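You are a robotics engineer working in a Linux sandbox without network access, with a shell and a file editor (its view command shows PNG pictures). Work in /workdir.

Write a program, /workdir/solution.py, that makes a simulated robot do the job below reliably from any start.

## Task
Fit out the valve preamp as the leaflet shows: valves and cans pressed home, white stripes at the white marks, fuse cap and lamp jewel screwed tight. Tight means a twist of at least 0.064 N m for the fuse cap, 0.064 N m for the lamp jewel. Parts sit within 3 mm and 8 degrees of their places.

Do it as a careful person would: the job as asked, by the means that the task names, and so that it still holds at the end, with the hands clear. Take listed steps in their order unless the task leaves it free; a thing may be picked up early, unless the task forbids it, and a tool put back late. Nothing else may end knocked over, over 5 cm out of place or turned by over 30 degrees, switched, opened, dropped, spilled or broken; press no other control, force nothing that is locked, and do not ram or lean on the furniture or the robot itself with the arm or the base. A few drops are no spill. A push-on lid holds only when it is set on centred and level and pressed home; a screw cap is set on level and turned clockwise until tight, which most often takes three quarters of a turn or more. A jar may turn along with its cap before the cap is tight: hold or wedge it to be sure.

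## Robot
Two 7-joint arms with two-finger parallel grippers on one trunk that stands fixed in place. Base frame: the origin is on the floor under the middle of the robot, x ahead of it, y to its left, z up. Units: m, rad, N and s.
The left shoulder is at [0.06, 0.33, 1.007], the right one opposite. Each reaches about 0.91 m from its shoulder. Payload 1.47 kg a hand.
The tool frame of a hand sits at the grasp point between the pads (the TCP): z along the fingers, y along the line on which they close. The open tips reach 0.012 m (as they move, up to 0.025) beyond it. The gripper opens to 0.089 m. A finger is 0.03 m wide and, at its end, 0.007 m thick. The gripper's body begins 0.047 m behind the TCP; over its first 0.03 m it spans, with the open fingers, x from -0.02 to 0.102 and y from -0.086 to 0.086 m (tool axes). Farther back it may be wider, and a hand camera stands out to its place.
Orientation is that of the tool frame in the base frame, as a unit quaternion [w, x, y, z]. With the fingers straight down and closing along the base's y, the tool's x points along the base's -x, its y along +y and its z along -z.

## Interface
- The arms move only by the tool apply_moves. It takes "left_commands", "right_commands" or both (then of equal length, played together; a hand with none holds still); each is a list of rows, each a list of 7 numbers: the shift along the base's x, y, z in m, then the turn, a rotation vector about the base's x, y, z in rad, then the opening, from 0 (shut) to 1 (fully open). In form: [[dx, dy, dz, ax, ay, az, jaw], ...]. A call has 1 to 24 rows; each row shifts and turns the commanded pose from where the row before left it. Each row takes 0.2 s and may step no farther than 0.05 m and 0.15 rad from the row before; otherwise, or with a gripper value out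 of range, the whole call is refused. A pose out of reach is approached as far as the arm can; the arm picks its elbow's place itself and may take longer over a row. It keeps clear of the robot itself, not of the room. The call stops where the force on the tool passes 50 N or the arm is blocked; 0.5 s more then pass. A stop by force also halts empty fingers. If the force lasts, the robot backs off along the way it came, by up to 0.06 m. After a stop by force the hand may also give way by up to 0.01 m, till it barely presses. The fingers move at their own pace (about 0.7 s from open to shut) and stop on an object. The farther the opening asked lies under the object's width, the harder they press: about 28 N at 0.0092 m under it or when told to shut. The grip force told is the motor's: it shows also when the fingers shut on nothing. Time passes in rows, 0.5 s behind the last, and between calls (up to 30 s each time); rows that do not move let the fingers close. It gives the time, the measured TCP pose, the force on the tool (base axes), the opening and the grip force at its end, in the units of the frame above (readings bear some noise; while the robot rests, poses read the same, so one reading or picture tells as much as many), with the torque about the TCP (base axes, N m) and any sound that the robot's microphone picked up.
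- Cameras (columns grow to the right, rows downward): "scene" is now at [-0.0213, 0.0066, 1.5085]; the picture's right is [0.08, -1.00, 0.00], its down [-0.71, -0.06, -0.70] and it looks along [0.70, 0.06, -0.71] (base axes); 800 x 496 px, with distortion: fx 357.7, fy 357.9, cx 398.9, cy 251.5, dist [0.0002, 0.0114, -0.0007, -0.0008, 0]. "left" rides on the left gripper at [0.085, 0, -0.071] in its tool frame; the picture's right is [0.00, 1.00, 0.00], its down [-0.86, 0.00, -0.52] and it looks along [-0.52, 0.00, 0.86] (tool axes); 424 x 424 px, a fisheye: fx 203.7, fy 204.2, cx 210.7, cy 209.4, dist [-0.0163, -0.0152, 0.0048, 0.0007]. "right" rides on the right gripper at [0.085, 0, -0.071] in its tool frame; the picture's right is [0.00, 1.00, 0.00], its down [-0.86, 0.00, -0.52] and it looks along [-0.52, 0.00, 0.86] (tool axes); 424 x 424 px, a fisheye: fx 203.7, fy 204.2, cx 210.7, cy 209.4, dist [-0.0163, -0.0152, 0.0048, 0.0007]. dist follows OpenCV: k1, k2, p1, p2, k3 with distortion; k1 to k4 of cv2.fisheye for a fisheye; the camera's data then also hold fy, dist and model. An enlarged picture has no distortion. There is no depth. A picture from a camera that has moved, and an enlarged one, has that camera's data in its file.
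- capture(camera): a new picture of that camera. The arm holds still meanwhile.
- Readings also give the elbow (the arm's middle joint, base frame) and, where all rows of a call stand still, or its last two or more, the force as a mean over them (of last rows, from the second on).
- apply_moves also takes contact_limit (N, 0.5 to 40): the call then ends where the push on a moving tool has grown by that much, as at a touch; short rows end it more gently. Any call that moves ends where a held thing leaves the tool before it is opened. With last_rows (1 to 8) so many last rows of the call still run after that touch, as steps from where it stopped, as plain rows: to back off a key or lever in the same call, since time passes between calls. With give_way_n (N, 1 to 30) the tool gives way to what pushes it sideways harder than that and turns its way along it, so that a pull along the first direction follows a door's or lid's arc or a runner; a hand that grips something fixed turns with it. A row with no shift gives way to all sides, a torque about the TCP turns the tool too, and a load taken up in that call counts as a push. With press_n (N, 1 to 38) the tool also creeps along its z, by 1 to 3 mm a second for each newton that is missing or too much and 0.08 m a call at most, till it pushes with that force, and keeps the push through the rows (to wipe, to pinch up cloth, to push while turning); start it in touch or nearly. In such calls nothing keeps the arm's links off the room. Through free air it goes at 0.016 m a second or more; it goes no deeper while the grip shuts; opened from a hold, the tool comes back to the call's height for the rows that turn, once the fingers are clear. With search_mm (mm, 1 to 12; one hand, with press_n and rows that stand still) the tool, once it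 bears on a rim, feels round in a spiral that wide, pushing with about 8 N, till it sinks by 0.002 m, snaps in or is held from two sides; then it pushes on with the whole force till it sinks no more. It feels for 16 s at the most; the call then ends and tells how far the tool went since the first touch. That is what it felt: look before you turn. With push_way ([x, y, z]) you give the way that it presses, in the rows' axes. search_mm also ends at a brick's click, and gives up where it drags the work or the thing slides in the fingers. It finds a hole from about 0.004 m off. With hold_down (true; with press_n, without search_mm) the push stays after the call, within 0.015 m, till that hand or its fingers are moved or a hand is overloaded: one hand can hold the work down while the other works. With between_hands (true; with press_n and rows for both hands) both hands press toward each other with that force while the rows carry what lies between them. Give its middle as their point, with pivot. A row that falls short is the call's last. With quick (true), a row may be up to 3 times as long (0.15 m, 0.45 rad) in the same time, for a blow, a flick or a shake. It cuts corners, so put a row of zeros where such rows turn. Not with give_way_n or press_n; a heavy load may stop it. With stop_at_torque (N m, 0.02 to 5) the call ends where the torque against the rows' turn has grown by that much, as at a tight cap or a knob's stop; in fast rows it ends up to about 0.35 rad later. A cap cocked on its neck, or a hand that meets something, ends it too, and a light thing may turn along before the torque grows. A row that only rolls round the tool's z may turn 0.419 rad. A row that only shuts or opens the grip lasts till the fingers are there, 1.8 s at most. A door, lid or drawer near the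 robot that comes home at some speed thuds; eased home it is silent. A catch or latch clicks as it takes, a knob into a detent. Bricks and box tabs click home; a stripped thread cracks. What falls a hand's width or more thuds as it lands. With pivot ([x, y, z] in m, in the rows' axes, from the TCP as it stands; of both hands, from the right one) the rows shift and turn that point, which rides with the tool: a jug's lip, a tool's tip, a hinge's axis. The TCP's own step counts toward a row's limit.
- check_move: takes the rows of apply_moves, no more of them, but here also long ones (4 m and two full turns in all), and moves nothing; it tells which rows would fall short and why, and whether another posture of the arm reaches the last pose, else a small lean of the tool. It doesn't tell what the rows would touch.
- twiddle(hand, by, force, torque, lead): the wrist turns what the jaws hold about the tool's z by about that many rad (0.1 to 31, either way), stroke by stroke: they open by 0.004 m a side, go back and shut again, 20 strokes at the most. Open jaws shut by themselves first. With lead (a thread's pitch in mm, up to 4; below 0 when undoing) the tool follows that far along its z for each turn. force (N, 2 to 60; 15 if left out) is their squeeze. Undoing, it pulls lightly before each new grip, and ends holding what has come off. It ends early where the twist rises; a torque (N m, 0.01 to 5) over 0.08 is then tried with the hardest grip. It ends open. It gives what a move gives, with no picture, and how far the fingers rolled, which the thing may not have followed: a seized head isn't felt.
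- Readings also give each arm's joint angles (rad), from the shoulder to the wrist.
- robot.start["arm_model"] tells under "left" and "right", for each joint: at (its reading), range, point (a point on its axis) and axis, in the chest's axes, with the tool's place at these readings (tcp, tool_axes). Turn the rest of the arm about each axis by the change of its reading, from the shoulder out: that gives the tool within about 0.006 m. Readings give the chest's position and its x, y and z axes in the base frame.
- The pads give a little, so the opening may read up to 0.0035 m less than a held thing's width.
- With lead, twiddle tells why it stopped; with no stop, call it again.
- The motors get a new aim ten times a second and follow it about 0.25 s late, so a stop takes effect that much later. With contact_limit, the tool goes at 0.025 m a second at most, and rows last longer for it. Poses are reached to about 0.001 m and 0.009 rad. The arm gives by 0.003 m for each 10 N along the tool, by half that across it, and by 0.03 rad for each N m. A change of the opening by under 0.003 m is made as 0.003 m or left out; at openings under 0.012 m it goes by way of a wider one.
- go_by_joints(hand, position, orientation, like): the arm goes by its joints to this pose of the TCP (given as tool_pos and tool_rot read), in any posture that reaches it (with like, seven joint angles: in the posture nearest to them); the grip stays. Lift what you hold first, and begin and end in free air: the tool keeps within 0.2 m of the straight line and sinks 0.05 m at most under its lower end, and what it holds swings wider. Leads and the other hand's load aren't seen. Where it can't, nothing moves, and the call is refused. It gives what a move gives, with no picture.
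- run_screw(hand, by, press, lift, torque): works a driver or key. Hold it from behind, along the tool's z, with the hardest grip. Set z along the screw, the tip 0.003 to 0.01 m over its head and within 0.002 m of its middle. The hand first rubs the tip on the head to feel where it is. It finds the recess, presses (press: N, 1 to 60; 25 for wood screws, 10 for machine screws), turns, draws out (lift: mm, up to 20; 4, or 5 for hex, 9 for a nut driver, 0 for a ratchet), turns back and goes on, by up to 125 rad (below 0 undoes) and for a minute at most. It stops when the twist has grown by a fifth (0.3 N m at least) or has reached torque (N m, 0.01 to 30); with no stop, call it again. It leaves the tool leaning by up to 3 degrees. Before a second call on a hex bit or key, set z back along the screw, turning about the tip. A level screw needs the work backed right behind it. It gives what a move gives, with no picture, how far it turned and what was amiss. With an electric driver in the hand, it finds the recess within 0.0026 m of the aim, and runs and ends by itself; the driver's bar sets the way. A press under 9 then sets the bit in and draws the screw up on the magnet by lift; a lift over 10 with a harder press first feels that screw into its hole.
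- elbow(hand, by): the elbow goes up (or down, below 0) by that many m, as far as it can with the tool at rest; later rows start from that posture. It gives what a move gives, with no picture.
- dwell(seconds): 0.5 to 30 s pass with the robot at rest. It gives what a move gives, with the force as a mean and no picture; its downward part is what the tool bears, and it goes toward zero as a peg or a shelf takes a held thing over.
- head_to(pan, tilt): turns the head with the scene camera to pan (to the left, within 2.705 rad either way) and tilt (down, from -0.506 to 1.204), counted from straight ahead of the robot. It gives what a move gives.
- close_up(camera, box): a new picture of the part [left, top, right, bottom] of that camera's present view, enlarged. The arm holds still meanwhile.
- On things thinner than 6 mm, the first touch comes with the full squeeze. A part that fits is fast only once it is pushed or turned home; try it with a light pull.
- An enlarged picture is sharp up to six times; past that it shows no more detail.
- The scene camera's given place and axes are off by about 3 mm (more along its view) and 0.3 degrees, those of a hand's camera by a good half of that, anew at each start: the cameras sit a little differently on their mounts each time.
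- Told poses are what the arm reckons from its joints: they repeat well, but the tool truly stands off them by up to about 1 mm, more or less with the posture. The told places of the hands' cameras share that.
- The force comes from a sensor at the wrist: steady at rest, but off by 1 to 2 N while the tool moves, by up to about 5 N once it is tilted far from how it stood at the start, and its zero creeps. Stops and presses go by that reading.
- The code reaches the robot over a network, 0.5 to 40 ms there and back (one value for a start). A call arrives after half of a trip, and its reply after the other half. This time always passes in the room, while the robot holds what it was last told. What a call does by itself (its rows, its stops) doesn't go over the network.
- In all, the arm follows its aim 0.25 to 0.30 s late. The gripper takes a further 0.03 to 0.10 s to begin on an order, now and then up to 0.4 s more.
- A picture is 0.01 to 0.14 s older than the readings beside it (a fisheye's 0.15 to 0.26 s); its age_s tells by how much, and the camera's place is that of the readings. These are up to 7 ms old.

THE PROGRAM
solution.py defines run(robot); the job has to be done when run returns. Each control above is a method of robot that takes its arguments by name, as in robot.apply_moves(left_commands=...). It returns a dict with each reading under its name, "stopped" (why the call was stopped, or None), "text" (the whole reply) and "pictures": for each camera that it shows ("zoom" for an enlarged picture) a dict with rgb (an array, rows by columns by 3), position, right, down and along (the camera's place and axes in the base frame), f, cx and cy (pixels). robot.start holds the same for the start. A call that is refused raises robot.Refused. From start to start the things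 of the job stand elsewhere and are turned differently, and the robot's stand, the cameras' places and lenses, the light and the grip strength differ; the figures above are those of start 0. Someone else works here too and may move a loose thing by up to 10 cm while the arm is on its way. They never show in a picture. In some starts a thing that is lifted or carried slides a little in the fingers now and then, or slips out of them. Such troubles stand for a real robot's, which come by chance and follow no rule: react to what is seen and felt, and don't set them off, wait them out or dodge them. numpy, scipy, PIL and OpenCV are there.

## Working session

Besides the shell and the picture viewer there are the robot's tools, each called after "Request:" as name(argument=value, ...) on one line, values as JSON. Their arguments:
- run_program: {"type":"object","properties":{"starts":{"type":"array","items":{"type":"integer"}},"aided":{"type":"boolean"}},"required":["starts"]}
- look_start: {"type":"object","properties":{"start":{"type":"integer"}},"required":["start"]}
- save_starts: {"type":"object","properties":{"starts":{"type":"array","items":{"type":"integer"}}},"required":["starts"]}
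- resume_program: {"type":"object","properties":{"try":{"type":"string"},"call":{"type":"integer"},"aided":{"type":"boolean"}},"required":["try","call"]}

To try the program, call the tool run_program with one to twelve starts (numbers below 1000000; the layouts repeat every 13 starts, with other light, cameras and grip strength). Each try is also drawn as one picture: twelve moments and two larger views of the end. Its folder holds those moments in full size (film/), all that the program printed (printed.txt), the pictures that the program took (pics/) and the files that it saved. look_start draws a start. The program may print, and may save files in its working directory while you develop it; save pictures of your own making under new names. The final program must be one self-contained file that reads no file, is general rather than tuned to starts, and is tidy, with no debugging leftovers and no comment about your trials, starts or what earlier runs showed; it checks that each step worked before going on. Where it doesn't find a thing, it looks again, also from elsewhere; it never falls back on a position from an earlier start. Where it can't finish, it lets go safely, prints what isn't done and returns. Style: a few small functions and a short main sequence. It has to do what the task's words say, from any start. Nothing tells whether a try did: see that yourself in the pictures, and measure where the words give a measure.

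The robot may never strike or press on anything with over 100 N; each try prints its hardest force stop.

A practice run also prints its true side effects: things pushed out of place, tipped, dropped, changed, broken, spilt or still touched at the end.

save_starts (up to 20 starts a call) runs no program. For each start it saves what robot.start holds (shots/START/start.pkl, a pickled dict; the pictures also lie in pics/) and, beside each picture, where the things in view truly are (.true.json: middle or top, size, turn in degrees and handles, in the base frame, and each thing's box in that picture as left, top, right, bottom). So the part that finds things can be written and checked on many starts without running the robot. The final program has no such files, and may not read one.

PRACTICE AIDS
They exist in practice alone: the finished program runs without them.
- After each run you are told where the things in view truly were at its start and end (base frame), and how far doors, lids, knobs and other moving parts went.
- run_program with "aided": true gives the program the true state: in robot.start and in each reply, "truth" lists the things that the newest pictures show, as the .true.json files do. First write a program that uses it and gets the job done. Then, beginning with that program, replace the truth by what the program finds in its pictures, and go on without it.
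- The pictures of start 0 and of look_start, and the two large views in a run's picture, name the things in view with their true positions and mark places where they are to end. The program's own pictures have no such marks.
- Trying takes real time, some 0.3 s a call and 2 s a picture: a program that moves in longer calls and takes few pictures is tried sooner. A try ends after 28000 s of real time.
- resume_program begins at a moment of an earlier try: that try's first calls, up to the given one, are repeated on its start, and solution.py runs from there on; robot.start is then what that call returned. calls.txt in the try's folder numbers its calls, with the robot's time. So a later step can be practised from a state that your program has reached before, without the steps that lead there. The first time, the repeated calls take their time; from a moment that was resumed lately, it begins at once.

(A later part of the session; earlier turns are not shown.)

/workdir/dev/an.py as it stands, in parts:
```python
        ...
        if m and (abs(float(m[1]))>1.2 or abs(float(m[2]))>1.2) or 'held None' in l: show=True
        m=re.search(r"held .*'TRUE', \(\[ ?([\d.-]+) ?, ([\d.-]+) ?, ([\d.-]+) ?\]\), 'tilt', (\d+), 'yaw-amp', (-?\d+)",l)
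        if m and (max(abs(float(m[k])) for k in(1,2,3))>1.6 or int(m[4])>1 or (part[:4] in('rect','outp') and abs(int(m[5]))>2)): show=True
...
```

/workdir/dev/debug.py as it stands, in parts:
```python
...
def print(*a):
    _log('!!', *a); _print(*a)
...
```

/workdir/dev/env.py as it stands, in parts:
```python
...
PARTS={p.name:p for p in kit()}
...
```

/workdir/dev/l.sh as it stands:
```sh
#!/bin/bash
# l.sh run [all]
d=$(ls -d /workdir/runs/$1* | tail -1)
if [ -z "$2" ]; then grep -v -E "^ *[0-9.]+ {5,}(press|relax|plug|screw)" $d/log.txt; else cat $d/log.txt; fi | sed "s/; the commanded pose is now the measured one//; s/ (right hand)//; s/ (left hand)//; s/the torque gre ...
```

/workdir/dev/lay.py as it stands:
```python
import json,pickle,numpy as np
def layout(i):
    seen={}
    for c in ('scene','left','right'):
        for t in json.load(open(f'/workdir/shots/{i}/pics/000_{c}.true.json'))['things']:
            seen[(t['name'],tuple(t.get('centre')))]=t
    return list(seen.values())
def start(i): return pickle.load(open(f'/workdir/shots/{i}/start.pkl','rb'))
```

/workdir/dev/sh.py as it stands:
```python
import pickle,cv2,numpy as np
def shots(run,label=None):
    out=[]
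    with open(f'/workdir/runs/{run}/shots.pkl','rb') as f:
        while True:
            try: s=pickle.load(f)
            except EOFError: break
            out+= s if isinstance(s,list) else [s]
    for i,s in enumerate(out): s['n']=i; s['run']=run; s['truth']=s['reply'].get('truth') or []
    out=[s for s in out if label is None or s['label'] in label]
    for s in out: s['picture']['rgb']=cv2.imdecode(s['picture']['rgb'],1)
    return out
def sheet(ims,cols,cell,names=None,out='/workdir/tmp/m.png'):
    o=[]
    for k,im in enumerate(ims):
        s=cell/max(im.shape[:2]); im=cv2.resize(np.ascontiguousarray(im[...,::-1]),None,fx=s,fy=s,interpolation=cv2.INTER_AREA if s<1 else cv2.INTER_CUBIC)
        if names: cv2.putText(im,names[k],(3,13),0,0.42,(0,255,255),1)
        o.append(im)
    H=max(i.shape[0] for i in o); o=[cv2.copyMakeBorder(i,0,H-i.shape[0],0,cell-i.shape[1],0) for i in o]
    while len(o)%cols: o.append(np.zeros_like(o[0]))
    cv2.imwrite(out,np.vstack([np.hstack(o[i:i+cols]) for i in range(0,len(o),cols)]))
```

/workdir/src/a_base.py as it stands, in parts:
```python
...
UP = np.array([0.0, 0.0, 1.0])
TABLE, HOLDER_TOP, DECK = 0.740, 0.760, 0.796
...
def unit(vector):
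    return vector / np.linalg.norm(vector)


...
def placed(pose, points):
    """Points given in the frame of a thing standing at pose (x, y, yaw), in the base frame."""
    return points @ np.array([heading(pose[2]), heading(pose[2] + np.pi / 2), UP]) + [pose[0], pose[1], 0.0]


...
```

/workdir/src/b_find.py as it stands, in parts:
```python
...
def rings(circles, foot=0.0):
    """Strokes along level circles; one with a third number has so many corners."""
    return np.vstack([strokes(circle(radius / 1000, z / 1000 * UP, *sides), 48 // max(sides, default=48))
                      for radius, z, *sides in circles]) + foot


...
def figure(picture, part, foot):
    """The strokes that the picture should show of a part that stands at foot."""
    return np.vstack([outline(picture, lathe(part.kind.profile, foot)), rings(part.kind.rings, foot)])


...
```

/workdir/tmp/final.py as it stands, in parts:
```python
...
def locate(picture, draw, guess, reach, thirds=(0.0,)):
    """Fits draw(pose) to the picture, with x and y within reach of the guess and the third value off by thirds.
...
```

```bash
cd /workdir; cat dev/an.py; for d in runs/025_*; do echo "== $d"; dev/l.sh $(basename $d) | grep -E "INJECT|held|!!|==" | sed "s/('TRUE', array(/TRUE /; s/), 'tilt',/ tilt/; s/, 'yaw-amp',/ yaw/; s/score//" | grep -v straightened | awk '/==/{name=$3" "$4; next} /INJECT/{inj=$0; sub(/.*INJECT/,"",inj); next} {print name, "|", inj, "|", $0; inj=""}' | cut -c1-150; done > tmp/held.txt; wc tmp/held.txt; grep -v "^==" tmp/held.txt | grep -E "^(valve|rect|outp)" | cut -c1-140
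```

```text
import sys,glob,re
for d in sorted(glob.glob(f'/workdir/runs/{sys.argv[1]}*')):
    print('#####',d.split('/')[-1]); part=''; low=[]
    for l in open(d+'/log.txt'):
        l=re.sub(r' +',' ',l.rstrip()).replace('; the commanded pose is now the measured one','').replace('the torque grew by the amount asked','TORQUE').replace('array','')
        if ' == ' in l: part=l.split('== ')[1]; continue
        show=any(k in l for k in('!!','REFUSED','Error','Traceback','File "')) or ('SOUND' in l and 'heard: snap' not in l) or ('STOP' in l and 'TORQUE' not in l)
        if '!! Done' in l: show=False
        if ' side ' in l: show=True
        m=re.search(r'score ([\d.-]+)',l)
        if m and float(m[1])<.4: low.append(f"{part.split(' call')[0]}:{l.split()[1]}:{m[1]}")
        m=re.search(r'held \[ ?([\d.-]+) ([\d.-]+)',l)
        if m and (abs(float(m[1]))>1.2 or abs(float(m[2]))>1.2) or 'held None' in l: show=True
        m=re.search(r"held .*'TRUE', \(\[ ?([\d.-]+) ?, ([\d.-]+) ?, ([\d.-]+) ?\]\), 'tilt', (\d+), 'yaw-amp', (-?\d+)",l)
        if m and (max(abs(float(m[k])) for k in(1,2,3))>1.6 or int(m[4])>1 or (part[:4] in('rect','outp') and abs(int(m[5]))>2)): show=True
        m=re.search(r'fit fit .*tilt (\d+)',l)
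        if m and int(m[1])>2: show=True
        m=re.search(r'seat score [\d.]+ \[ ?([\d.-]+) ([\d.-]+)',l)
        if m and max(abs(float(m[1])),abs(float(m[2])))>4: show=True
        if show: print(f'[{part}]',l[:190])
    if low: print('low:',*low)
  158  3166 14277 tmp/held.txt
rectifier call |  [ 1.2 -3.3] lean 5.1 |  108.8 held [ 1.4 -3.6 5.4]  0.51 w 0.0288 TRUE [ 2.5, 0.1, -3.6] tilt 5 yaw 0)
output valve |  [ 1.7 -4.6] lean 0.8 |  190.7 held [ 1.8 -4.4 0.1]  0.36 w 0.0435 TRUE [ 2.3, -0.3, -4. ] tilt 1 yaw 0)
valve V3 |  [ 4. -0.6] lean -0.3 |  240.3 held [ 2.5 -1.9 -11.8]  0.31 w 0.0208 TRUE [ 4. , -0.5, 0.1] tilt 0 yaw -48)
valve V3 |  |  253.7 !! valve V3: it does not go home
valve V3 |  |  257.4 held [ 1.2 1.6 12.1]  0.36 w 0.0208 TRUE [2.6, 0.1, 2.2] tilt 12 yaw -48)
valve V2 |  |  301.8 held [-0.1 -0.5 0.8]  0.35 w 0.0205 TRUE [-0.2, -0. , 0.2] tilt 0 yaw -59)
valve V1 |  [ 3.5 -2.6] lean -4.8 |  346.7 held [ 3.2 -1.8 -4.6]  0.56 w 0.0208 TRUE [ 1.8, -0.2, -2.7] tilt 5 yaw -47)
rectifier call |  [-1.6 -1.8] lean 4.8 |  115.8 held [-1.4 -3.6 3.9]  0.44 w 0.0284 TRUE [-0. , 0.2, -1.3] tilt 4 yaw 1)
output valve |  [ 1.9 -2.7] lean -4.0 |  205.5 held [ 1.2 -5.8 -3.9]  0.44 w 0.0432 TRUE [ 1.2, 0.2, -3.3] tilt 4 yaw 2)
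valve V3 |  [-1.6 -1.3] lean 3.2 |  258.9 held [-1.3 -2.3 2. ]  0.57 w 0.0203 TRUE [-0.1, -0. , -0.9] tilt 3 yaw -35)
valve V3 |  |  274.7 !! valve V3: it does not go home
valve V3 |  |  278.4 held [0.1 0.5 0.1]  0.57 w 0.0203 TRUE [0.7, 0.1, 0.4] tilt 1 yaw -35)
valve V2 |  [ 4.4 -0.5] lean -4.5 |  330.9 held [ 3.4 -1.4 -5.3]  0.59 w 0.0209 TRUE [ 2.9, 0.2, -0.8] tilt 5 yaw -29)
valve V1 |  [-3.1 -0.6] lean 0.1 |  379.2 held [-5. -1.6 -6.3]  0.29 w 0.0209 TRUE [-3.8, 0.8, -0. ] tilt 0 yaw -31)
valve V1 |  |  392.9 !! valve V1: it does not go home
valve V1 |  |  396.8 held [ 0.8 -0.6 4.1]  0.42 w 0.0209 TRUE [ 2.4, -0.2, 2.5] tilt 4 yaw -31)
rectifier call |  [ 5. -2.4] lean 5.3 |  112.3 held [ 5.5 -2.8 5. ]  0.54 w 0.0285 TRUE [ 6.7, 0.2, -1.7] tilt 5 yaw 1)
output valve |  [-4.7 0.6] lean -5.8 |  200.8 held [-4. 0. -5.5]  0.48 w 0.0428 TRUE [-6.2, -0.5, 0.3] tilt 6 yaw 0)
valve V3 |  [-2.7 -3.2] lean 1.9 |  255.3 held [-3.5 -5.9 2.4]  0.50 w 0.0205 TRUE [-3.1, 0.3, -4.1] tilt 2 yaw -7)
valve V2 |  [-2. -3.2] lean -5.0 |  305.5 held [-1.6 -3.1 -5.6]  0.61 w 0.0208 TRUE [-2.7, -0.3, -4.1] tilt 5 yaw -22)
valve V1 |  [-2.2 -1.4] lean -4.2 |  353.7 held [-1.4 -0. -4.2]  0.61 w 0.0208 TRUE [-2.7, -0.1, -0.2] tilt 4 yaw -27)
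rectifier call |  [ 4.6 -2.8] lean 6.7 |  130.9 held [ 5.1 -3.9 6.8]  0.49 w 0.0288 TRUE [ 6.7, 0.8, -2.6] tilt 7 yaw 0)
output valve |  [ 0.8 -3.4] lean -5.6 |  235.0 held [ 0.5 -4.6 -5.6]  0.42 w 0.0436 TRUE [-0.5, 0.9, -3.1] tilt 5 yaw -1)
valve V3 |  [-5. 0.2] lean 5.0 |  294.6 held [-5.2 -1. 5. ]  0.41 w 0.0208 TRUE [-3.7, 0.7, 0.4] tilt 5 yaw -24)
valve V2 |  [-1.2 -5.7] lean -3.9 |  353.8 held [-1.8 -5.4 -4.2]  0.40 w 0.0208 TRUE [-3. , 1. , -5.5] tilt 4 yaw -22)
valve V1 |  [ 2.4 -4. ] lean -3.2 |  409.5 held [ 2.7 -3.4 -3.4]  0.55 w 0.0208 TRUE [ 1.6, 0.3, -4.5] tilt 3 yaw -23)
rectifier call |  |  104.2 held [-0.1 -2.2 -0.3]  0.42 w 0.0287 TRUE [ 0.8, -0.1, -0.8] tilt 1 yaw 0)
output valve |  [-4.2 -3.2] lean 4.9 |  187.7 held [-5.1 -5. 3.9]  0.37 w 0.0427 TRUE [-3.8, 0. , -4.5] tilt 5 yaw -1)
valve V3 |  |  232.4 held [-0.6 -0.3 2.8]  0.38 w 0.0206 TRUE [-0.1, -0.2, 1. ] tilt 2 yaw -42)
valve V2 |  |  274.2 held [-0.4 -1.3 1. ]  0.32 w 0.0206 TRUE [ 0.1, -0. , 0.8] tilt 0 yaw -53)
valve V1 |  [ 2.4 -1.4] lean -6.5 |  318.6 held [-0.2 -5.6 -9.2]  0.34 w 0.0206 TRUE [-1.7, -0.8, -2.3] tilt 11 yaw -50)
rectifier call |  [-1.5 -3.2] lean -4.6 |  112.3 held [-1.5 -3.7 -4.1]  0.48 w 0.0283 TRUE [-2. , -0.1, -3.2] tilt 4 yaw -3)
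output valve |  [-0.2 -2.5] lean -1.4 |  198.3 held [ 0.1 -3.3 -1.1]  0.54 w 0.0433 TRUE [ 0.4, -0.6, -2.8] tilt 1 yaw -1)
valve V3 |  |  242.0 held [ 0.4 -1.1 -0. ]  0.51 w 0.0208 TRUE [ 1.8, -0.1, 0.5] tilt 0 yaw -36)
valve V2 |  |  282.7 held [ 0.1 -1.9 -0.1]  0.34 w 0.0208 TRUE [ 0.9, 0.3, -0.1] tilt 1 yaw -50)
valve V1 |  |  322.6 held [ 0.2 1. -0.3]  0.46 w 0.0208 TRUE [ 1.3, -0.3, 0.7] tilt 0 yaw -49)
rectifier call |  |  117.6 held [ 0.2 -0.6 -0. ]  0.47 w 0.0283 TRUE [ 0.3, -0.1, -0.7] tilt 0 yaw 0)
output valve |  |  200.3 held [ 0.2 -0.6 -0.2]  0.48 w 0.0429 TRUE [-0.1, 0.4, -0. ] tilt 0 yaw 0)
valve V3 |  [-1.6 -2.4] lean -6.9 |  251.3 held [-1.4 -1.8 -6.9]  0.56 w 0.0203 TRUE [-3.4, 0.3, -2. ] tilt 7 yaw -26)
valve V2 |  [-0.3 -2.1] lean 6.9 |  300.9 held [-0.9 -6.4 8.7]  0.29 w 0.0208 TRUE [ 0.8, 0.5, -1.6] tilt 7 yaw -43)
valve V1 |  [ 0.3 -2.1] lean 5.7 |  350.9 held [ 0. -3.3 6.5]  0.38 w 0.0208 TRUE [ 1.6, 0.3, -1.7] tilt 6 yaw -41)
rectifier call |  [ 4.6 -2.8] lean 6.7 |  107.8 held [ 4.7 -3.4 6.2]  0.52 w 0.0289 TRUE [ 6.8, 0.2, -3.2] tilt 7 yaw 2)
output valve |  [ 0.8 -3.4] lean -5.6 |  265.0 held [ 0.1 -4.4 -5.7]  0.49 w 0.0435 TRUE [-0.7, 0.3, -4. ] tilt 6 yaw -1)
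valve V3 |  [-5. 0.2] lean 5.0 |  314.2 held [-5.2 -0.9 5.5]  0.41 w 0.0207 TRUE [-3.5, -0.6, -0. ] tilt 5 yaw 19)
valve V2 |  [-1.2 -5.7] lean -3.9 |  361.0 held [-1.1 -5.4 -4.3]  0.51 w 0.0207 TRUE [-1.4, -0.4, -5.8] tilt 4 yaw 23)
valve V1 |  [ 2.4 -4. ] lean -3.2 |  406.9 held [ 2.7 -2.4 -3.6]  0.54 w 0.0207 TRUE [ 2. , 0.1, -4.3] tilt 3 yaw 22)
```

```bash
cd /workdir; dev/l.sh 025_start39 all | awk '/== lamp jewel/{f=1} f' | grep -E "screw|sweep" | cut -c1-110 | sed -n '1,8p;36,50p'; echo; dev/l.sh 025_start36 all | awk '/== fuse cap call 942/{f=1} f' | grep -E "screw|sweep" | cut -c1-110 | tail -14; ls runs | tr '\n' ' '
```

```text
 577.5 STOP fit/screw stopped in row 1: the force on the tool changed by as muc [0.729, -0.0421, 0.8394] [-1.7
 577.5 screw z 839.4 [-1.7 -1.3 0.1] Mz 0.1 w 0.0203 az 3
 580.6 sweep [-2. 48.] tilt 45
 581.8 screw z 837.9 [ 0.2 -1. 3.3] Mz 0.11 w 0.0203 az -2
 585.3 screw z 839.1 [-0.3 -0.5 1.1] Mz 0.02 w 0.0206 az 48
 588.1 screw z 838.6 [-1.1 -1.5 4.1] Mz 0.15 w 0.0206 az -2
 591.4 screw z 839.2 [-0.2 -1. 1.1] Mz 0.07 w 0.0203 az 48
 594.1 screw z 839.0 [-1.4 -1.5 3.4] Mz 0.13 w 0.0199 az -1
 684.6 screw z 837.7 [ 0.6 -2.9 2.2] Mz 0.09 w 0.0206 az -2
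 688.0 screw z 838.2 [-0.9 -2. 0.7] Mz 0.04 w 0.0206 az 48
 690.7 screw z 837.8 [ 2.2 -2.5 1. ] Mz 0.13 w 0.0203 az -2
 694.1 screw z 838.6 [-0.6 -0.9 0.7] Mz 0.0 w 0.0206 az 48
 697.6 screw z 838.1 [-0.2 -0.9 3.4] Mz 0.1 w 0.0206 az -2
 701.9 screw z 839.1 [-0.8 -0.5 2.4] Mz -0.02 w 0.0206 az 48
 705.0 screw z 838.6 [-0.6 -0.9 3.8] Mz 0.16 w 0.0206 az -2
 708.4 screw z 838.3 [-0.2 -1.5 1. ] Mz 0.06 w 0.0199 az 48
 711.2 screw z 837.8 [-0.5 -2.1 3.6] Mz 0.1 w 0.0199 az -2
 714.8 screw z 838.5 [-0.1 -0.8 1.9] Mz 0.04 w 0.0206 az 48
 717.5 screw z 838.0 [-1.3 0.2 3.1] Mz 0.14 w 0.0206 az -2
 721.0 screw z 838.7 [-0.4 -0.1 1.1] Mz 0.08 w 0.0206 az 48
 723.6 STOP fit/screw stopped in row 9: TORQUE; th [0.7278, -0.0435, 0.8382] [0.6, 0.7, 1.0] [0.09, 0.03, 0.13
 723.6 screw z 838.2 [0.6 0.7 1. ] Mz 0.13 w 0.0203 az 13
 726.3 screw z 837.5 [-1.5 -0.9 0.9] Mz 0.09 w 0.0203 az 48

1644.7 screw z 843.7 [-3.2 2.2 -0.2] Mz 0.05 w 0.0212 az 13
1645.9 screw z 843.7 [-4.2 1.6 2.4] Mz 0.04 w 0.0212 az 3
1648.5 screw z 843.8 [-0.3 2. 0.3] Mz 0.03 w 0.0216 az 13
1649.7 screw z 843.7 [-0.1 2.8 3.1] Mz 0.03 w 0.0216 az 3
1652.3 screw z 844.1 [-0.3 2.4 0. ] Mz 0.06 w 0.022 az 13
1653.4 screw z 844.0 [-1.2 2.7 2. ] Mz 0.07 w 0.022 az 3
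1655.8 screw z 844.0 [0.2 2.8 0.2] Mz 0.08 w 0.0216 az 13
1657.0 screw z 843.9 [-0.3 2.7 2.7] Mz 0.15 w 0.0216 az 3
1659.6 screw z 843.9 [-2.1 1.6 0.3] Mz 0.08 w 0.0216 az 13
1661.0 STOP fit/screw stopped in row 3: TORQUE; th [0.8219, -0.1519, 0.8439] [0.2, 1.6, 0.0] [0.01, 0.04, 0.0]
1661.0 screw z 843.9 [0.2 1.6 0. ] Mz 0.0 w 0.0216 az 5
1663.2 screw z 843.9 [0.4 0.7 0. ] Mz 0.02 w 0.0216 az 13
1664.2 STOP fit/screw stopped in row 3: TORQUE; th [0.8223, -0.1513, 0.8437] [1.6, 0.6, 1.0] [-0.04, 0.06, -0.
1664.2 screw z 843.7 [1.6 0.6 1. ] Mz -0.08 w 0.0212 az 12
002_start1 003_start1 004_start1 005_start1 006_start1 007_start1 008_start1 009_start1 010_start1 011_start1 012_start1 013_start1 014_start1 015_start1 016_start1 017_start0 018_start0 019_start2 019_start3 019_start4 019_start5 020_start4 022_start6 023_start10 023_start11 023_start12 023_start7 023_start8 023_start9 024_start22 024_start23 024_start24 024_start25 024_start26 024_start27 024_start28 024_start29 025_start35 025_start36 025_start37 025_start38 025_start39 025_start40 025_start41 025_start42 
```

```bash
cd /workdir; cat dev/view.py; cat dev/env.py; python3 dev/view.py 025_start36 spot_seat 5 300 can
```

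```text
import sys; sys.path.insert(0,'/workdir/dev')
from sh import *
run,labels,cols,cell=sys.argv[1],sys.argv[2].split(','),int(sys.argv[3]),int(sys.argv[4])
ims=[];n=[]
for r in run.split(','):
  for s in shots(r,labels):
    if len(sys.argv)>5 and not any(k in (s.get('part') or '') for k in sys.argv[5].split(',')): continue
    ims.append(s['picture']['rgb']); n.append(f"{r[-2:]} {s['n']} {s['label']} {s.get('part')}")
sheet(ims,cols,cell,n)
import sys; sys.path.insert(0,'/workdir/dev')
exec(''.join(open(f'/workdir/src/{n}.py').read() for n in ('a_base','b_see','b_find')))
from sh import *
from lay import *
np.set_printoptions(precision=2,suppress=True,linewidth=200)
def draw(p,D,K=2,col=(0,255,0),gain=1.6,im=None):
    if im is None: im=cv2.resize(np.clip(p['rgb']*float(gain),0,255).astype(np.uint8),None,fx=K,fy=K,interpolation=cv2.INTER_CUBIC)
    for a,b in (project(p,D)+.5)*K-.5:
        cv2.line(im,tuple((a*16).astype(int)),tuple(((a+(b-a)*.5)*16).astype(int)),col,1,cv2.LINE_AA,4)
    return im
PARTS={p.name:p for p in kit()}
TN={'rectifier':'rectifier valve','valve V1':'small valve','valve V2':'small valve','valve V3':'small valve','red can':'shield can','blue can':'shield can','yellow can':'shield can'}
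def true_foot(s):
    T=[t for t in s['truth'] if t['name']==TN.get(s['part'],s['part'])]
    if not T: return None,None
    p=s['picture']; c=np.array(p['rgb'].shape[1::-1])/2
    t=min(T,key=lambda t:np.linalg.norm(project(p,t['centre'])-c))
    return np.array([*t['centre'][:2],t['foot_top_z'][0]]),tTraceback (most recent call last):
  File "/workdir/dev/view.py", line 9, in <module>
    sheet(ims,cols,cell,n)
    ~~~~~^^^^^^^^^^^^^^^^^
  File "/workdir/dev/sh.py", line 19, in sheet
    H=max(i.shape[0] for i in o); o=[cv2.copyMakeBorder(i,0,H-i.shape[0],0,cell-i.shape[1],0) for i in o]
ValueError: max() iterable argument is empty
```

```bash
cd /workdir; cat dev/sh.py; python3 dev/view.py 025_start36 bring/spot_seat 5 320 can
```

```text
import pickle,cv2,numpy as np
def shots(run,label=None):
    out=[]
    with open(f'/workdir/runs/{run}/shots.pkl','rb') as f:
        while True:
            try: s=pickle.load(f)
            except EOFError: break
            out+= s if isinstance(s,list) else [s]
    for i,s in enumerate(out): s['n']=i; s['run']=run; s['truth']=s['reply'].get('truth') or []
    out=[s for s in out if label is None or s['label'] in label]
    for s in out: s['picture']['rgb']=cv2.imdecode(s['picture']['rgb'],1)
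    return out
def sheet(ims,cols,cell,names=None,out='/workdir/tmp/m.png'):
    o=[]
    for k,im in enumerate(ims):
        s=cell/max(im.shape[:2]); im=cv2.resize(np.ascontiguousarray(im[...,::-1]),None,fx=s,fy=s,interpolation=cv2.INTER_AREA if s<1 else cv2.INTER_CUBIC)
        if names: cv2.putText(im,names[k],(3,13),0,0.42,(0,255,255),1)
        o.append(im)
    H=max(i.shape[0] for i in o); o=[cv2.copyMakeBorder(i,0,H-i.shape[0],0,cell-i.shape[1],0) for i in o]
    while len(o)%cols: o.append(np.zeros_like(o[0]))
    cv2.imwrite(out,np.vstack([np.hstack(o[i:i+cols]) for i in range(0,len(o),cols)]))
```

View /workdir/tmp/m.png

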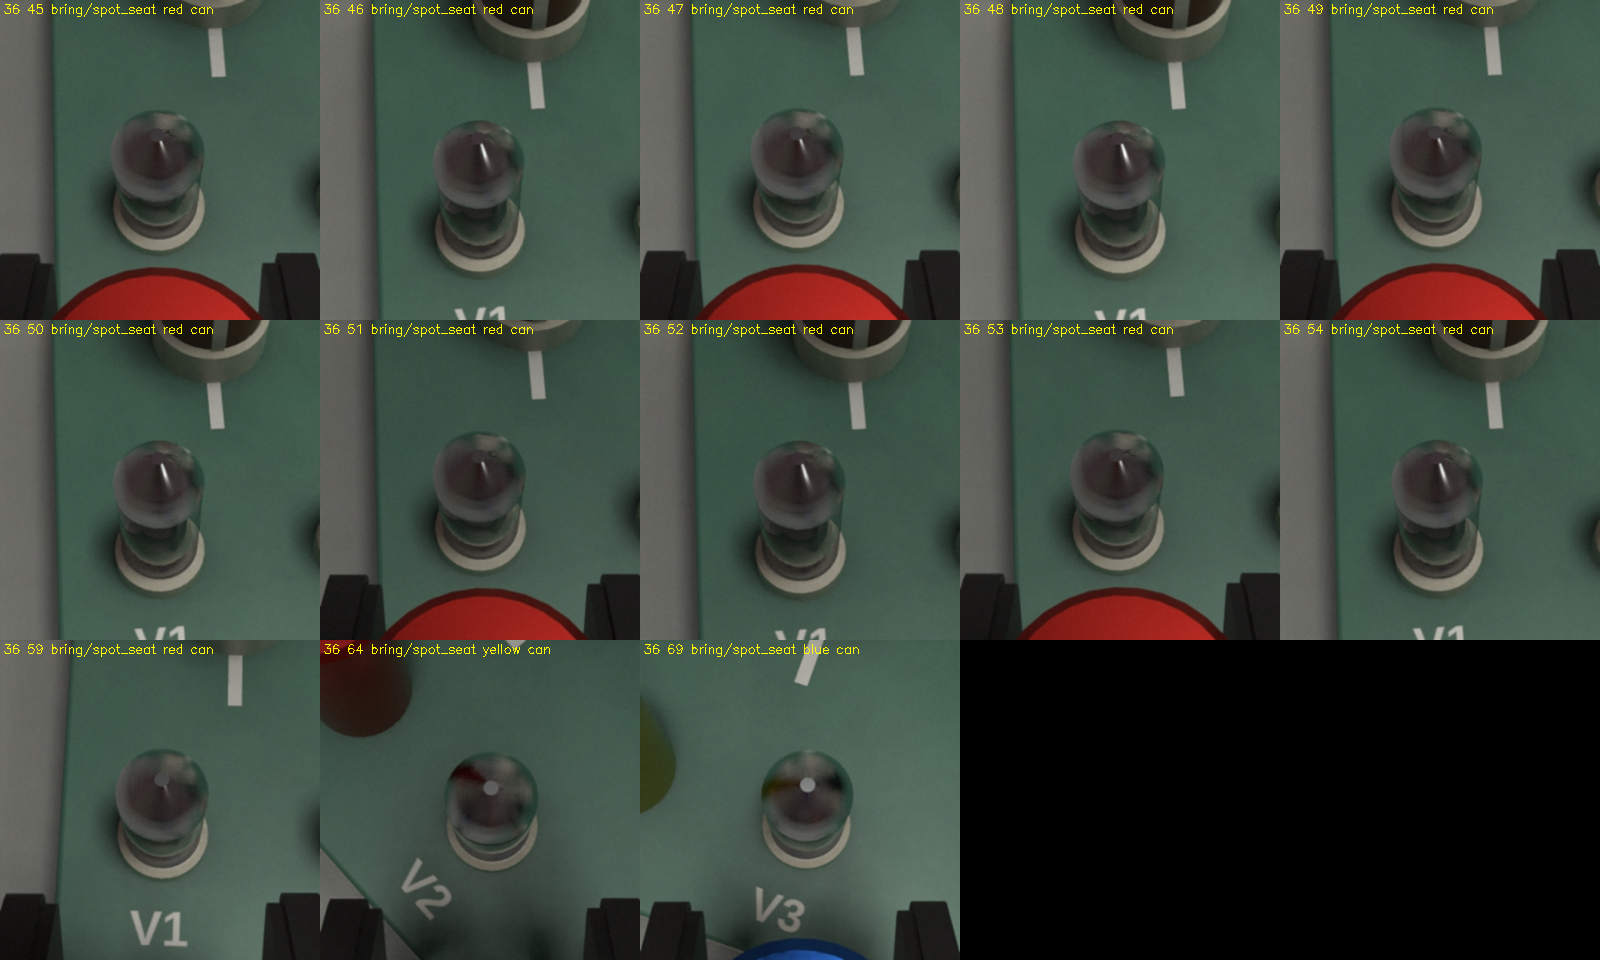

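```bash
cd /workdir; cat > dev/s7.py <<'E'
import sys,glob,os; sys.path.insert(0,'/workdir/dev')
exec(open('/workdir/dev/env.py').read())
variants={'old':((10.7,48),(1.6,60)),'ring':((10.7,48),(1.6,60),(12.4,8)),'ring2':((10.7,48),(1.6,60),(12.4,8),(10.7,9)),'ring3':((10.7,48),(1.6,60),(12.4,8),(9.3,20.5))}
res={k:[] for k in variants}; null={k:[] for k in variants}
for d in sorted(glob.glob('/workdir/runs/02[345]_*')):
    seen=set()
    for s in shots(os.path.basename(d),['bring/spot_seat']):
        if 'can' not in s['part']: continue
        part=PARTS[s['part']]; guess=placed(s['amp'],[*part.seat,DECK])
        T=[t for t in s['truth'] if t['name']=='small valve']
        if not T: continue
        t=min(T,key=lambda t:np.linalg.norm(np.array(t['centre'][:2])-guess[:2]))
        if np.linalg.norm(np.array(t['centre'][:2])-guess[:2])>.012: continue
        for k,m in variants.items():
            D=rings(m)
            at,sc=locate(s['picture'],lambda at:D+at,guess,0.01)
            res[k].append((sc,*(1000*(at[:2]-t['centre'][:2]))))
            at,sc=locate(s['picture'],lambda at:D+at,guess+[0,.022,0],0.01)
            null[k].append(sc)
for k in res:
    r=np.array(res[k]); print(k,len(r),'score pct',np.percentile(r[:,0],[0,5,25,50]),'err mean',r[:,1:].mean(0),'sd',r[:,1:].std(0),'max',abs(r[:,1:]).max(0),'null',np.percentile(null[k],[50,95,100]))
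E
python3 dev/s7.py
```

```text
old 58 score pct [0.08 0.18 0.36 0.52] err mean [ 0.3 -0.2] sd [0.51 0.73] max [1.9  4.09] null [0.07 0.13 0.15]
ring 58 score pct [0.09 0.2  0.31 0.43] err mean [-0.27 -0.46] sd [2.08 1.42] max [9.52 6.54] null [0.05 0.1  0.1 ]
ring2 58 score pct [0.08 0.21 0.3  0.38] err mean [-0.17 -0.37] sd [1.94 1.57] max [9.91 8.44] null [0.05 0.1  0.12]
ring3 58 score pct [0.1  0.2  0.28 0.36] err mean [-0.3  -0.47] sd [2.07 1.44] max [9.43 6.68] null [0.05 0.08 0.1 ]
```

```bash
cd /workdir; cat > dev/s7.py <<'E'
import sys,glob,os; sys.path.insert(0,'/workdir/dev')
exec(open('/workdir/dev/env.py').read())
from collections import defaultdict
res=defaultdict(list)
for d in sorted(glob.glob('/workdir/runs/02[45]_*')):
    for s in shots(os.path.basename(d),['bring/spot_seat']):
        part=PARTS[s['part']]; guess=placed(s['amp'],[*part.seat,DECK])
        T=[t for t in s['truth'] if t['name']=='valve preamp']
        if not T: continue
        t=T[0]; tr=placed([*t['centre'][:2],np.radians(t['yaw'])],[*part.seat,DECK])
        D=placed((0,0,s['amp'][2]+np.pi/2),rings(part.kind.marks))
        at,sc=locate(s['picture'],lambda at:D+at,guess,0.01)
        nul=max(locate(s['picture'],lambda at:D+at,guess+o,0.01)[1] for o in ([0,.02,0],[0.02,0,0]))
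        e=1000*(at-tr)[:2]
        res[part.name.split()[-1] if not part.name.startswith('valve') else 'small'].append((sc,nul,*e))
        if sc<.36: print(s['run'],s['n'],s['part'],round(sc,2),e)
for k in res:
    r=np.array(res[k]); print(k,len(r),'score pct',np.percentile(r[:,0],[0,5,25,50]),'null',np.percentile(r[:,1],[50,95,100]),'err mean',r[:,2:].mean(0),'sd',r[:,2:].std(0),'max',abs(r[:,2:]).max(0))
E
python3 dev/s7.py
```

```text
025_start35 43 red can 0.36 [1.66 0.45]
025_start36 45 red can 0.29 [1.29 0.35]
025_start36 46 red can 0.2 [1.17 0.65]
025_start36 47 red can 0.27 [1.5  0.59]
025_start36 48 red can 0.2 [1.22 0.72]
025_start36 49 red can 0.28 [1.47 0.67]
025_start36 50 red can 0.2 [1.2  0.67]
025_start36 51 red can 0.27 [1.18 0.73]
025_start36 52 red can 0.2 [1.14 0.62]
025_start36 53 red can 0.27 [1.31 0.73]
025_start36 54 red can 0.19 [1.18 1.28]
025_start40 47 yellow can 0.35 [-0.09 -0.32]
rectifier 22 score pct [0.56 0.58 0.67 0.72] null [0.09 0.1  0.1 ] err mean [-0.03 -0.19] sd [0.8  0.71] max [1.87 1.48]
valve 18 score pct [0.65 0.66 0.69 0.72] null [0.09 0.1  0.11] err mean [ 0.14 -0.29] sd [1.01 0.67] max [1.73 1.64]
small 61 score pct [0.71 0.72 0.73 0.75] null [0.05 0.08 0.1 ] err mean [-0.01 -0.04] sd [0.72 0.59] max [1.9 1.2]
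can 38 score pct [0.19 0.2  0.31 0.46] null [0.11 0.2  0.2 ] err mean [0.7 0.1] sd [0.62 0.63] max [1.66 1.28]
fuse 18 score pct [0.65 0.66 0.69 0.7 ] null [0.03 0.04 0.04] err mean [-0.03 -0.37] sd [0.67 0.52] max [1.05 0.97]
jewel 13 score pct [0.58 0.59 0.62 0.78] null [0.08 0.09 0.09] err mean [-0.1  -0.37] sd [0.48 0.42] max [1.2  0.99]
cap 11 score pct [0.62 0.63 0.66 0.67] null [0.04 0.05 0.05] err mean [-0.26 -0.07] sd [0.81 0.45] max [1.7  0.72]
```

```bash
cd /workdir; cat > dev/s7.py <<'E'
import sys,glob,os; sys.path.insert(0,'/workdir/dev')
exec(open('/workdir/dev/env.py').read())
from collections import defaultdict
def near(D,p,guess,c=0.3):
    m=D.mean(1)[:,:2]; v=unit((p['position']-guess)[:2]); return D[(m@v)/np.linalg.norm(m,axis=1)>c]
V={'old':lambda p,g:rings(((10.7,48),(1.6,60))),
   'ring':lambda p,g:rings(((10.7,48),(1.6,60),(12.4,8))),
   'ring2':lambda p,g:rings(((10.7,48),(1.6,60),(12.4,8),(10.7,9))),
   'near':lambda p,g:np.vstack([rings(((10.7,48),)),rings(((1.6,60),))[::3],near(rings(((12.4,8),(10.7,9))),p,g)]),
   'near1':lambda p,g:np.vstack([rings(((10.7,48),)),rings(((1.6,60),))[::3],near(rings(((12.4,8),)),p,g,0)]),
   'fig':lambda p,g:figure(p,PARTS['valve V1'],g+.002*UP)-g,
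   'fignear':lambda p,g:np.vstack([figure(p,PARTS['valve V1'],g+.002*UP)-g,near(rings(((12.4,8),(10.7,9))),p,g)]),
   }
res=defaultdict(list)
for d in sorted(glob.glob('/workdir/runs/02[45]_*')):
    for s in shots(os.path.basename(d),['bring/spot_seat']):
        if 'can' not in s['part']: continue
        part=PARTS[s['part']]; guess=placed(s['amp'],[*part.seat,DECK])
        T=[t for t in s['truth'] if t['name']=='small valve']
        if not T: continue
        t=min(T,key=lambda t:np.linalg.norm(np.array(t['centre'][:2])-guess[:2])); tr=np.array(t['centre'])
        for k,f in V.items():
            D=f(s['picture'],guess)
            at,sc=locate(s['picture'],lambda at:D+at,guess,0.01)
            nul=max(locate(s['picture'],lambda at:D+at,guess+o,0.01)[1] for o in ([0,.02,0],[0.02,0,0],[0,-.02,0]))
            res[k].append((sc,nul,*(1000*(at-tr)[:2])))
for k in res:
    r=np.array(res[k]); print(k,len(r),'score pct',np.percentile(r[:,0],[0,5,25,50]),'null',np.percentile(r[:,1],[50,95,100]),'err mean',r[:,2:].mean(0),'sd',r[:,2:].std(0),'max',abs(r[:,2:]).max(0))
E
python3 dev/s7.py
```

```text
old 38 score pct [0.19 0.2  0.3  0.47] null [0.12 0.2  0.2 ] err mean [ 0.14 -0.07] sd [0.41 0.38] max [1.29 0.79]
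ring 38 score pct [0.22 0.25 0.29 0.4 ] null [0.11 0.14 0.14] err mean [ 0.03 -0.14] sd [0.46 0.39] max [1.2  0.78]
ring2 38 score pct [0.23 0.24 0.28 0.38] null [0.12 0.13 0.14] err mean [ 0.1 -0.1] sd [0.41 0.38] max [1.25 0.78]
near 38 score pct [0.29 0.3  0.37 0.47] null [0.09 0.13 0.15] err mean [ 0.04 -0.1 ] sd [0.47 0.39] max [1.18 0.85]
near1 38 score pct [0.36 0.36 0.41 0.46] null [0.08 0.16 0.17] err mean [-0.08 -0.17] sd [0.55 0.4 ] max [1.16 0.77]
fig 38 score pct [0.33 0.34 0.39 0.5 ] null [0.11 0.17 0.17] err mean [ 0.14 -0.11] sd [0.4  0.39] max [1.29 0.78]
fignear 38 score pct [0.33 0.34 0.4  0.51] null [0.12 0.17 0.17] err mean [ 0.11 -0.11] sd [0.41 0.39] max [1.27 0.81]
```

```bash
cd /workdir; grep -l -i "torque\|twiddle" dev/*.py runs/0[01]*/solution.py; for d in runs/01[0-6]*; do echo $d; head -c 600 $d/printed.txt; echo; done | head -60; sed -n '700,706p' runs/025_start39/calls.txt | cut -c1-300; tail -12 runs/025_start39/calls.txt | cut -c1-400
```

```text
dev/an.py
runs/012_start1/solution.py
runs/017_start0/solution.py
runs/018_start0/solution.py
runs/019_start2/solution.py
runs/019_start3/solution.py
runs/019_start4/solution.py
runs/019_start5/solution.py
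runs/010_start1
['stopped', 'text', 'clock', 'left_tool_pos', 'left_tool_rot', 'left_ft_force', 'left_moment', 'left_width', 'left_finger_force', 'left_joint angles', 'left_elbow', 'right_tool_pos', 'right_tool_rot', 'right_ft_force', 'right_moment', 'right_width', 'right_finger_force', 'right_joint angles', 'right_elbow', 'chest position', 'chest axes', 'head pan, tilt', 'stops so far', 'taken', 'truth', 'pictures', 'arm_model']
jump [ 0.1035  0.1621 -0.1721  2.3766  0.1632  0.0829 -0.1308] 0.0 [0.1587 0.3288 1.2878] -> [0.094, 0.162, -0.166, 2.375, 0.138, 0.086, -0.108] [0.159, 0.329, 1.288] [ 0.0002  0.   
runs/011_start1
jump [ 0.138  -0.697   0.0073  1.7707  0.0053  2.068   0.1461] 0.0 [-0.0865  0.35    1.2653] -> [0.131, -0.702, 0.007, 1.775, 0.009, 2.063, 0.14] [-0.0882, 0.3489, 1.265] [-0.0001  0.0002 -0.0001] 345.0 None
jump [ 0.9198  0.8748 -0.0398  1.3136 -0.0218  0.3439  0.0842] 0.0 [ 0.2183 -0.1257  1.1546] -> [0.908, 0.871, -0.026, 1.314, -0.037, 0.346, 0.091] [0.2201, -0.1271, 1.155] [ 0.0007 -0.0007  0.0013] 348.7 None
  stopped: stopped in row 3 (right hand): the force on the tool passed its limit at 50 N (the readings are from after the stop); the commanded pose is now the measured one
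grip p [0.
runs/012_start1
relaxed 2 p [0.7756, -0.0237, 0.8355] F [1.2, 0.3, 1.7] M [-0.1, -0.07, 0.05] w 0.0205 ['stops so far: 4, the hardest at 50 N']
turn0.0 az 35 p [0.7755, -0.0237, 0.8354] F [0.1, -0.3, 3.4] M [-0.08, 0.08, 0.03] w 0.0205 ['stops so far: 4, the hardest at 50 N']
turn0.1 az 20 p [0.7756, -0.0236, 0.8353] F [-0.5, -0.6, 3.5] M [-0.04, 0.09, 0.02] w 0.0205 ['stops so far: 4, the hardest at 50 N']
turn0.2 az 5 p [0.7755, -0.0236, 0.8352] F [-1.2, -0.3, 3.7] M [-0.03, 0.06, 0.01] w 0.0205 ['stops so far: 4, the hardest at 50 N']
turn0.3 az -10 p [0.7756, -0.0236, 0.8351] F [-0.4, 0.0, 3.5] M [-0.03, 
runs/013_start1
  fix [-0.0001 -0.0011  0.0011] [0. 0. 0.]
  fix [-0.0002 -0.0002  0.0001] [-0.0019  0.0031 -0.0002]
free p [0.7759, -0.0236, 0.8329] F [0.4, 0.1, 0.1] M [-0.03, 0.04, 0.04] w 0.0319 ['stops so far: 4, the hardest at 50 N']
shut p [0.7755, -0.0241, 0.8334] F [0.5, 0.2, 0.2] M [-0.09, 0.05, 0.05] w 0.0208 ['stops so far: 4, the hardest at 50 N']
az 62.0 p [0.7755, -0.0241, 0.8334] F [0.9, 0.4, 0.3] M [-0.09, 0.03, 0.03] w 0.0208 ['stops so far: 4, the hardest at 50 N']
az 59.0 p [0.7755, -0.024, 0.8333] F [1.5, -0.2, 0.1] M [-0.04, 0.03, 0.05] w 0.0208 ['stops so far: 4, the hardest at 50 N']
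a
runs/014_start1
  fix [ 0.     -0.0003 -0.0001] [0. 0. 0.]
  fix [-0.0001  0.0002 -0.0002] [-0.0002  0.0042  0.0002]
free p [0.7751, -0.0243, 0.8337] F [0.3, 0.3, 0.1] M [-0.06, 0.03, 0.03] w 0.0325 ['stops so far: 4, the hardest at 50 N']
shut p [0.7755, -0.0246, 0.8338] F [2.6, -0.6, 0.2] M [-0.06, 0.03, 0.03] w 0.0201 ['stops so far: 4, the hardest at 50 N']
down p [0.7756, -0.0243, 0.8339] F [-0.3, -2.3, 2.6] M [-0.08, 0.07, 0.03] w 0.0201 ['stops so far: 4, the hardest at 50 N']
az 55.7 p [0.7754, -0.0244, 0.8338] F [1.0, -0.7, 3.2] M [-0.09, 0.07, 0.01] w 0.0201 ['stops so far: 4, the hardest at 50 N']

runs/015_start1
free p [0.7755, -0.0232, 0.8337] F [0.4, 0.4, 0.2] M [-0.08, 0.04, 0.04] w 0.0319 ['stops so far: 4, the hardest at 50 N']
az 44.9 p [0.7757, -0.0233, 0.8337] F [-0.2, 0.5, 3.6] M [-0.07, 0.04, 0.02] w 0.0201 ['stops so far: 4, the hardest at 50 N']
az 20.0 p [0.7757, -0.0233, 0.8335] F [0.7, -0.2, 3.0] M [-0.11, 0.01, -0.01] w 0.0201 ['stops so far: 4, the hardest at 50 N']
   TRUE [([0.776, -0.024, 0.813], -123.0, 0, [0.8, 0.825])]
free p [0.7756, -0.0242, 0.834] F [0.5, 0.4, 0.1] M [-0.08, 0.04, 0.05] w 0.0319 ['stops so far: 4, the hardest at 50 N']
az 45.1 p [0.7753, -0.0239, 0.8339] F [-
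runs/016_start1
free p [0.7751, -0.0238, 0.8334] F [0.3, 0.6, 0.3] M [-0.11, 0.03, 0.03] w 0.0325 ['stops so far: 4, the hardest at 50 N']
   TRUE [([0.776, -0.024, 0.812], -49.0, 0, [0.799, 0.824])]
az 65.1 p [0.7757, -0.0234, 0.8334] F [3.6, 2.1, 2.5] M [-0.03, -0.1, 0.03] w 0.0205 ['stops so far: 4, the hardest at 50 N']
   TRUE [([0.776, -0.024, 0.812], -49.0, 0, [0.799, 0.824])]
az 60.3 p [0.7755, -0.0235, 0.8333] F [2.6, 2.1, 2.2] M [-0.08, -0.12, 0.13] w 0.0201 ['stops so far: 4, the hardest at 50 N']
az 55.8 p [0.7756, -0.0234, 0.8332] F [1.7, 1.7, 3.2] M [-0.15, -0.08, 0.27] w 0.0205 ['stops so far: 
636 885.4 s apply_moves
637 889.1 s apply_moves
638 892.6 s apply_moves
639 896.4 s apply_moves
640 899.9 s apply_moves
641 903.7 s apply_moves
642 905.4 s apply_moves
643 907.9 s apply_moves
644 909.1 s apply_moves
645 910.6 s apply_moves
646 912.0 s apply_moves
647 914.9 s go_by_joints
```

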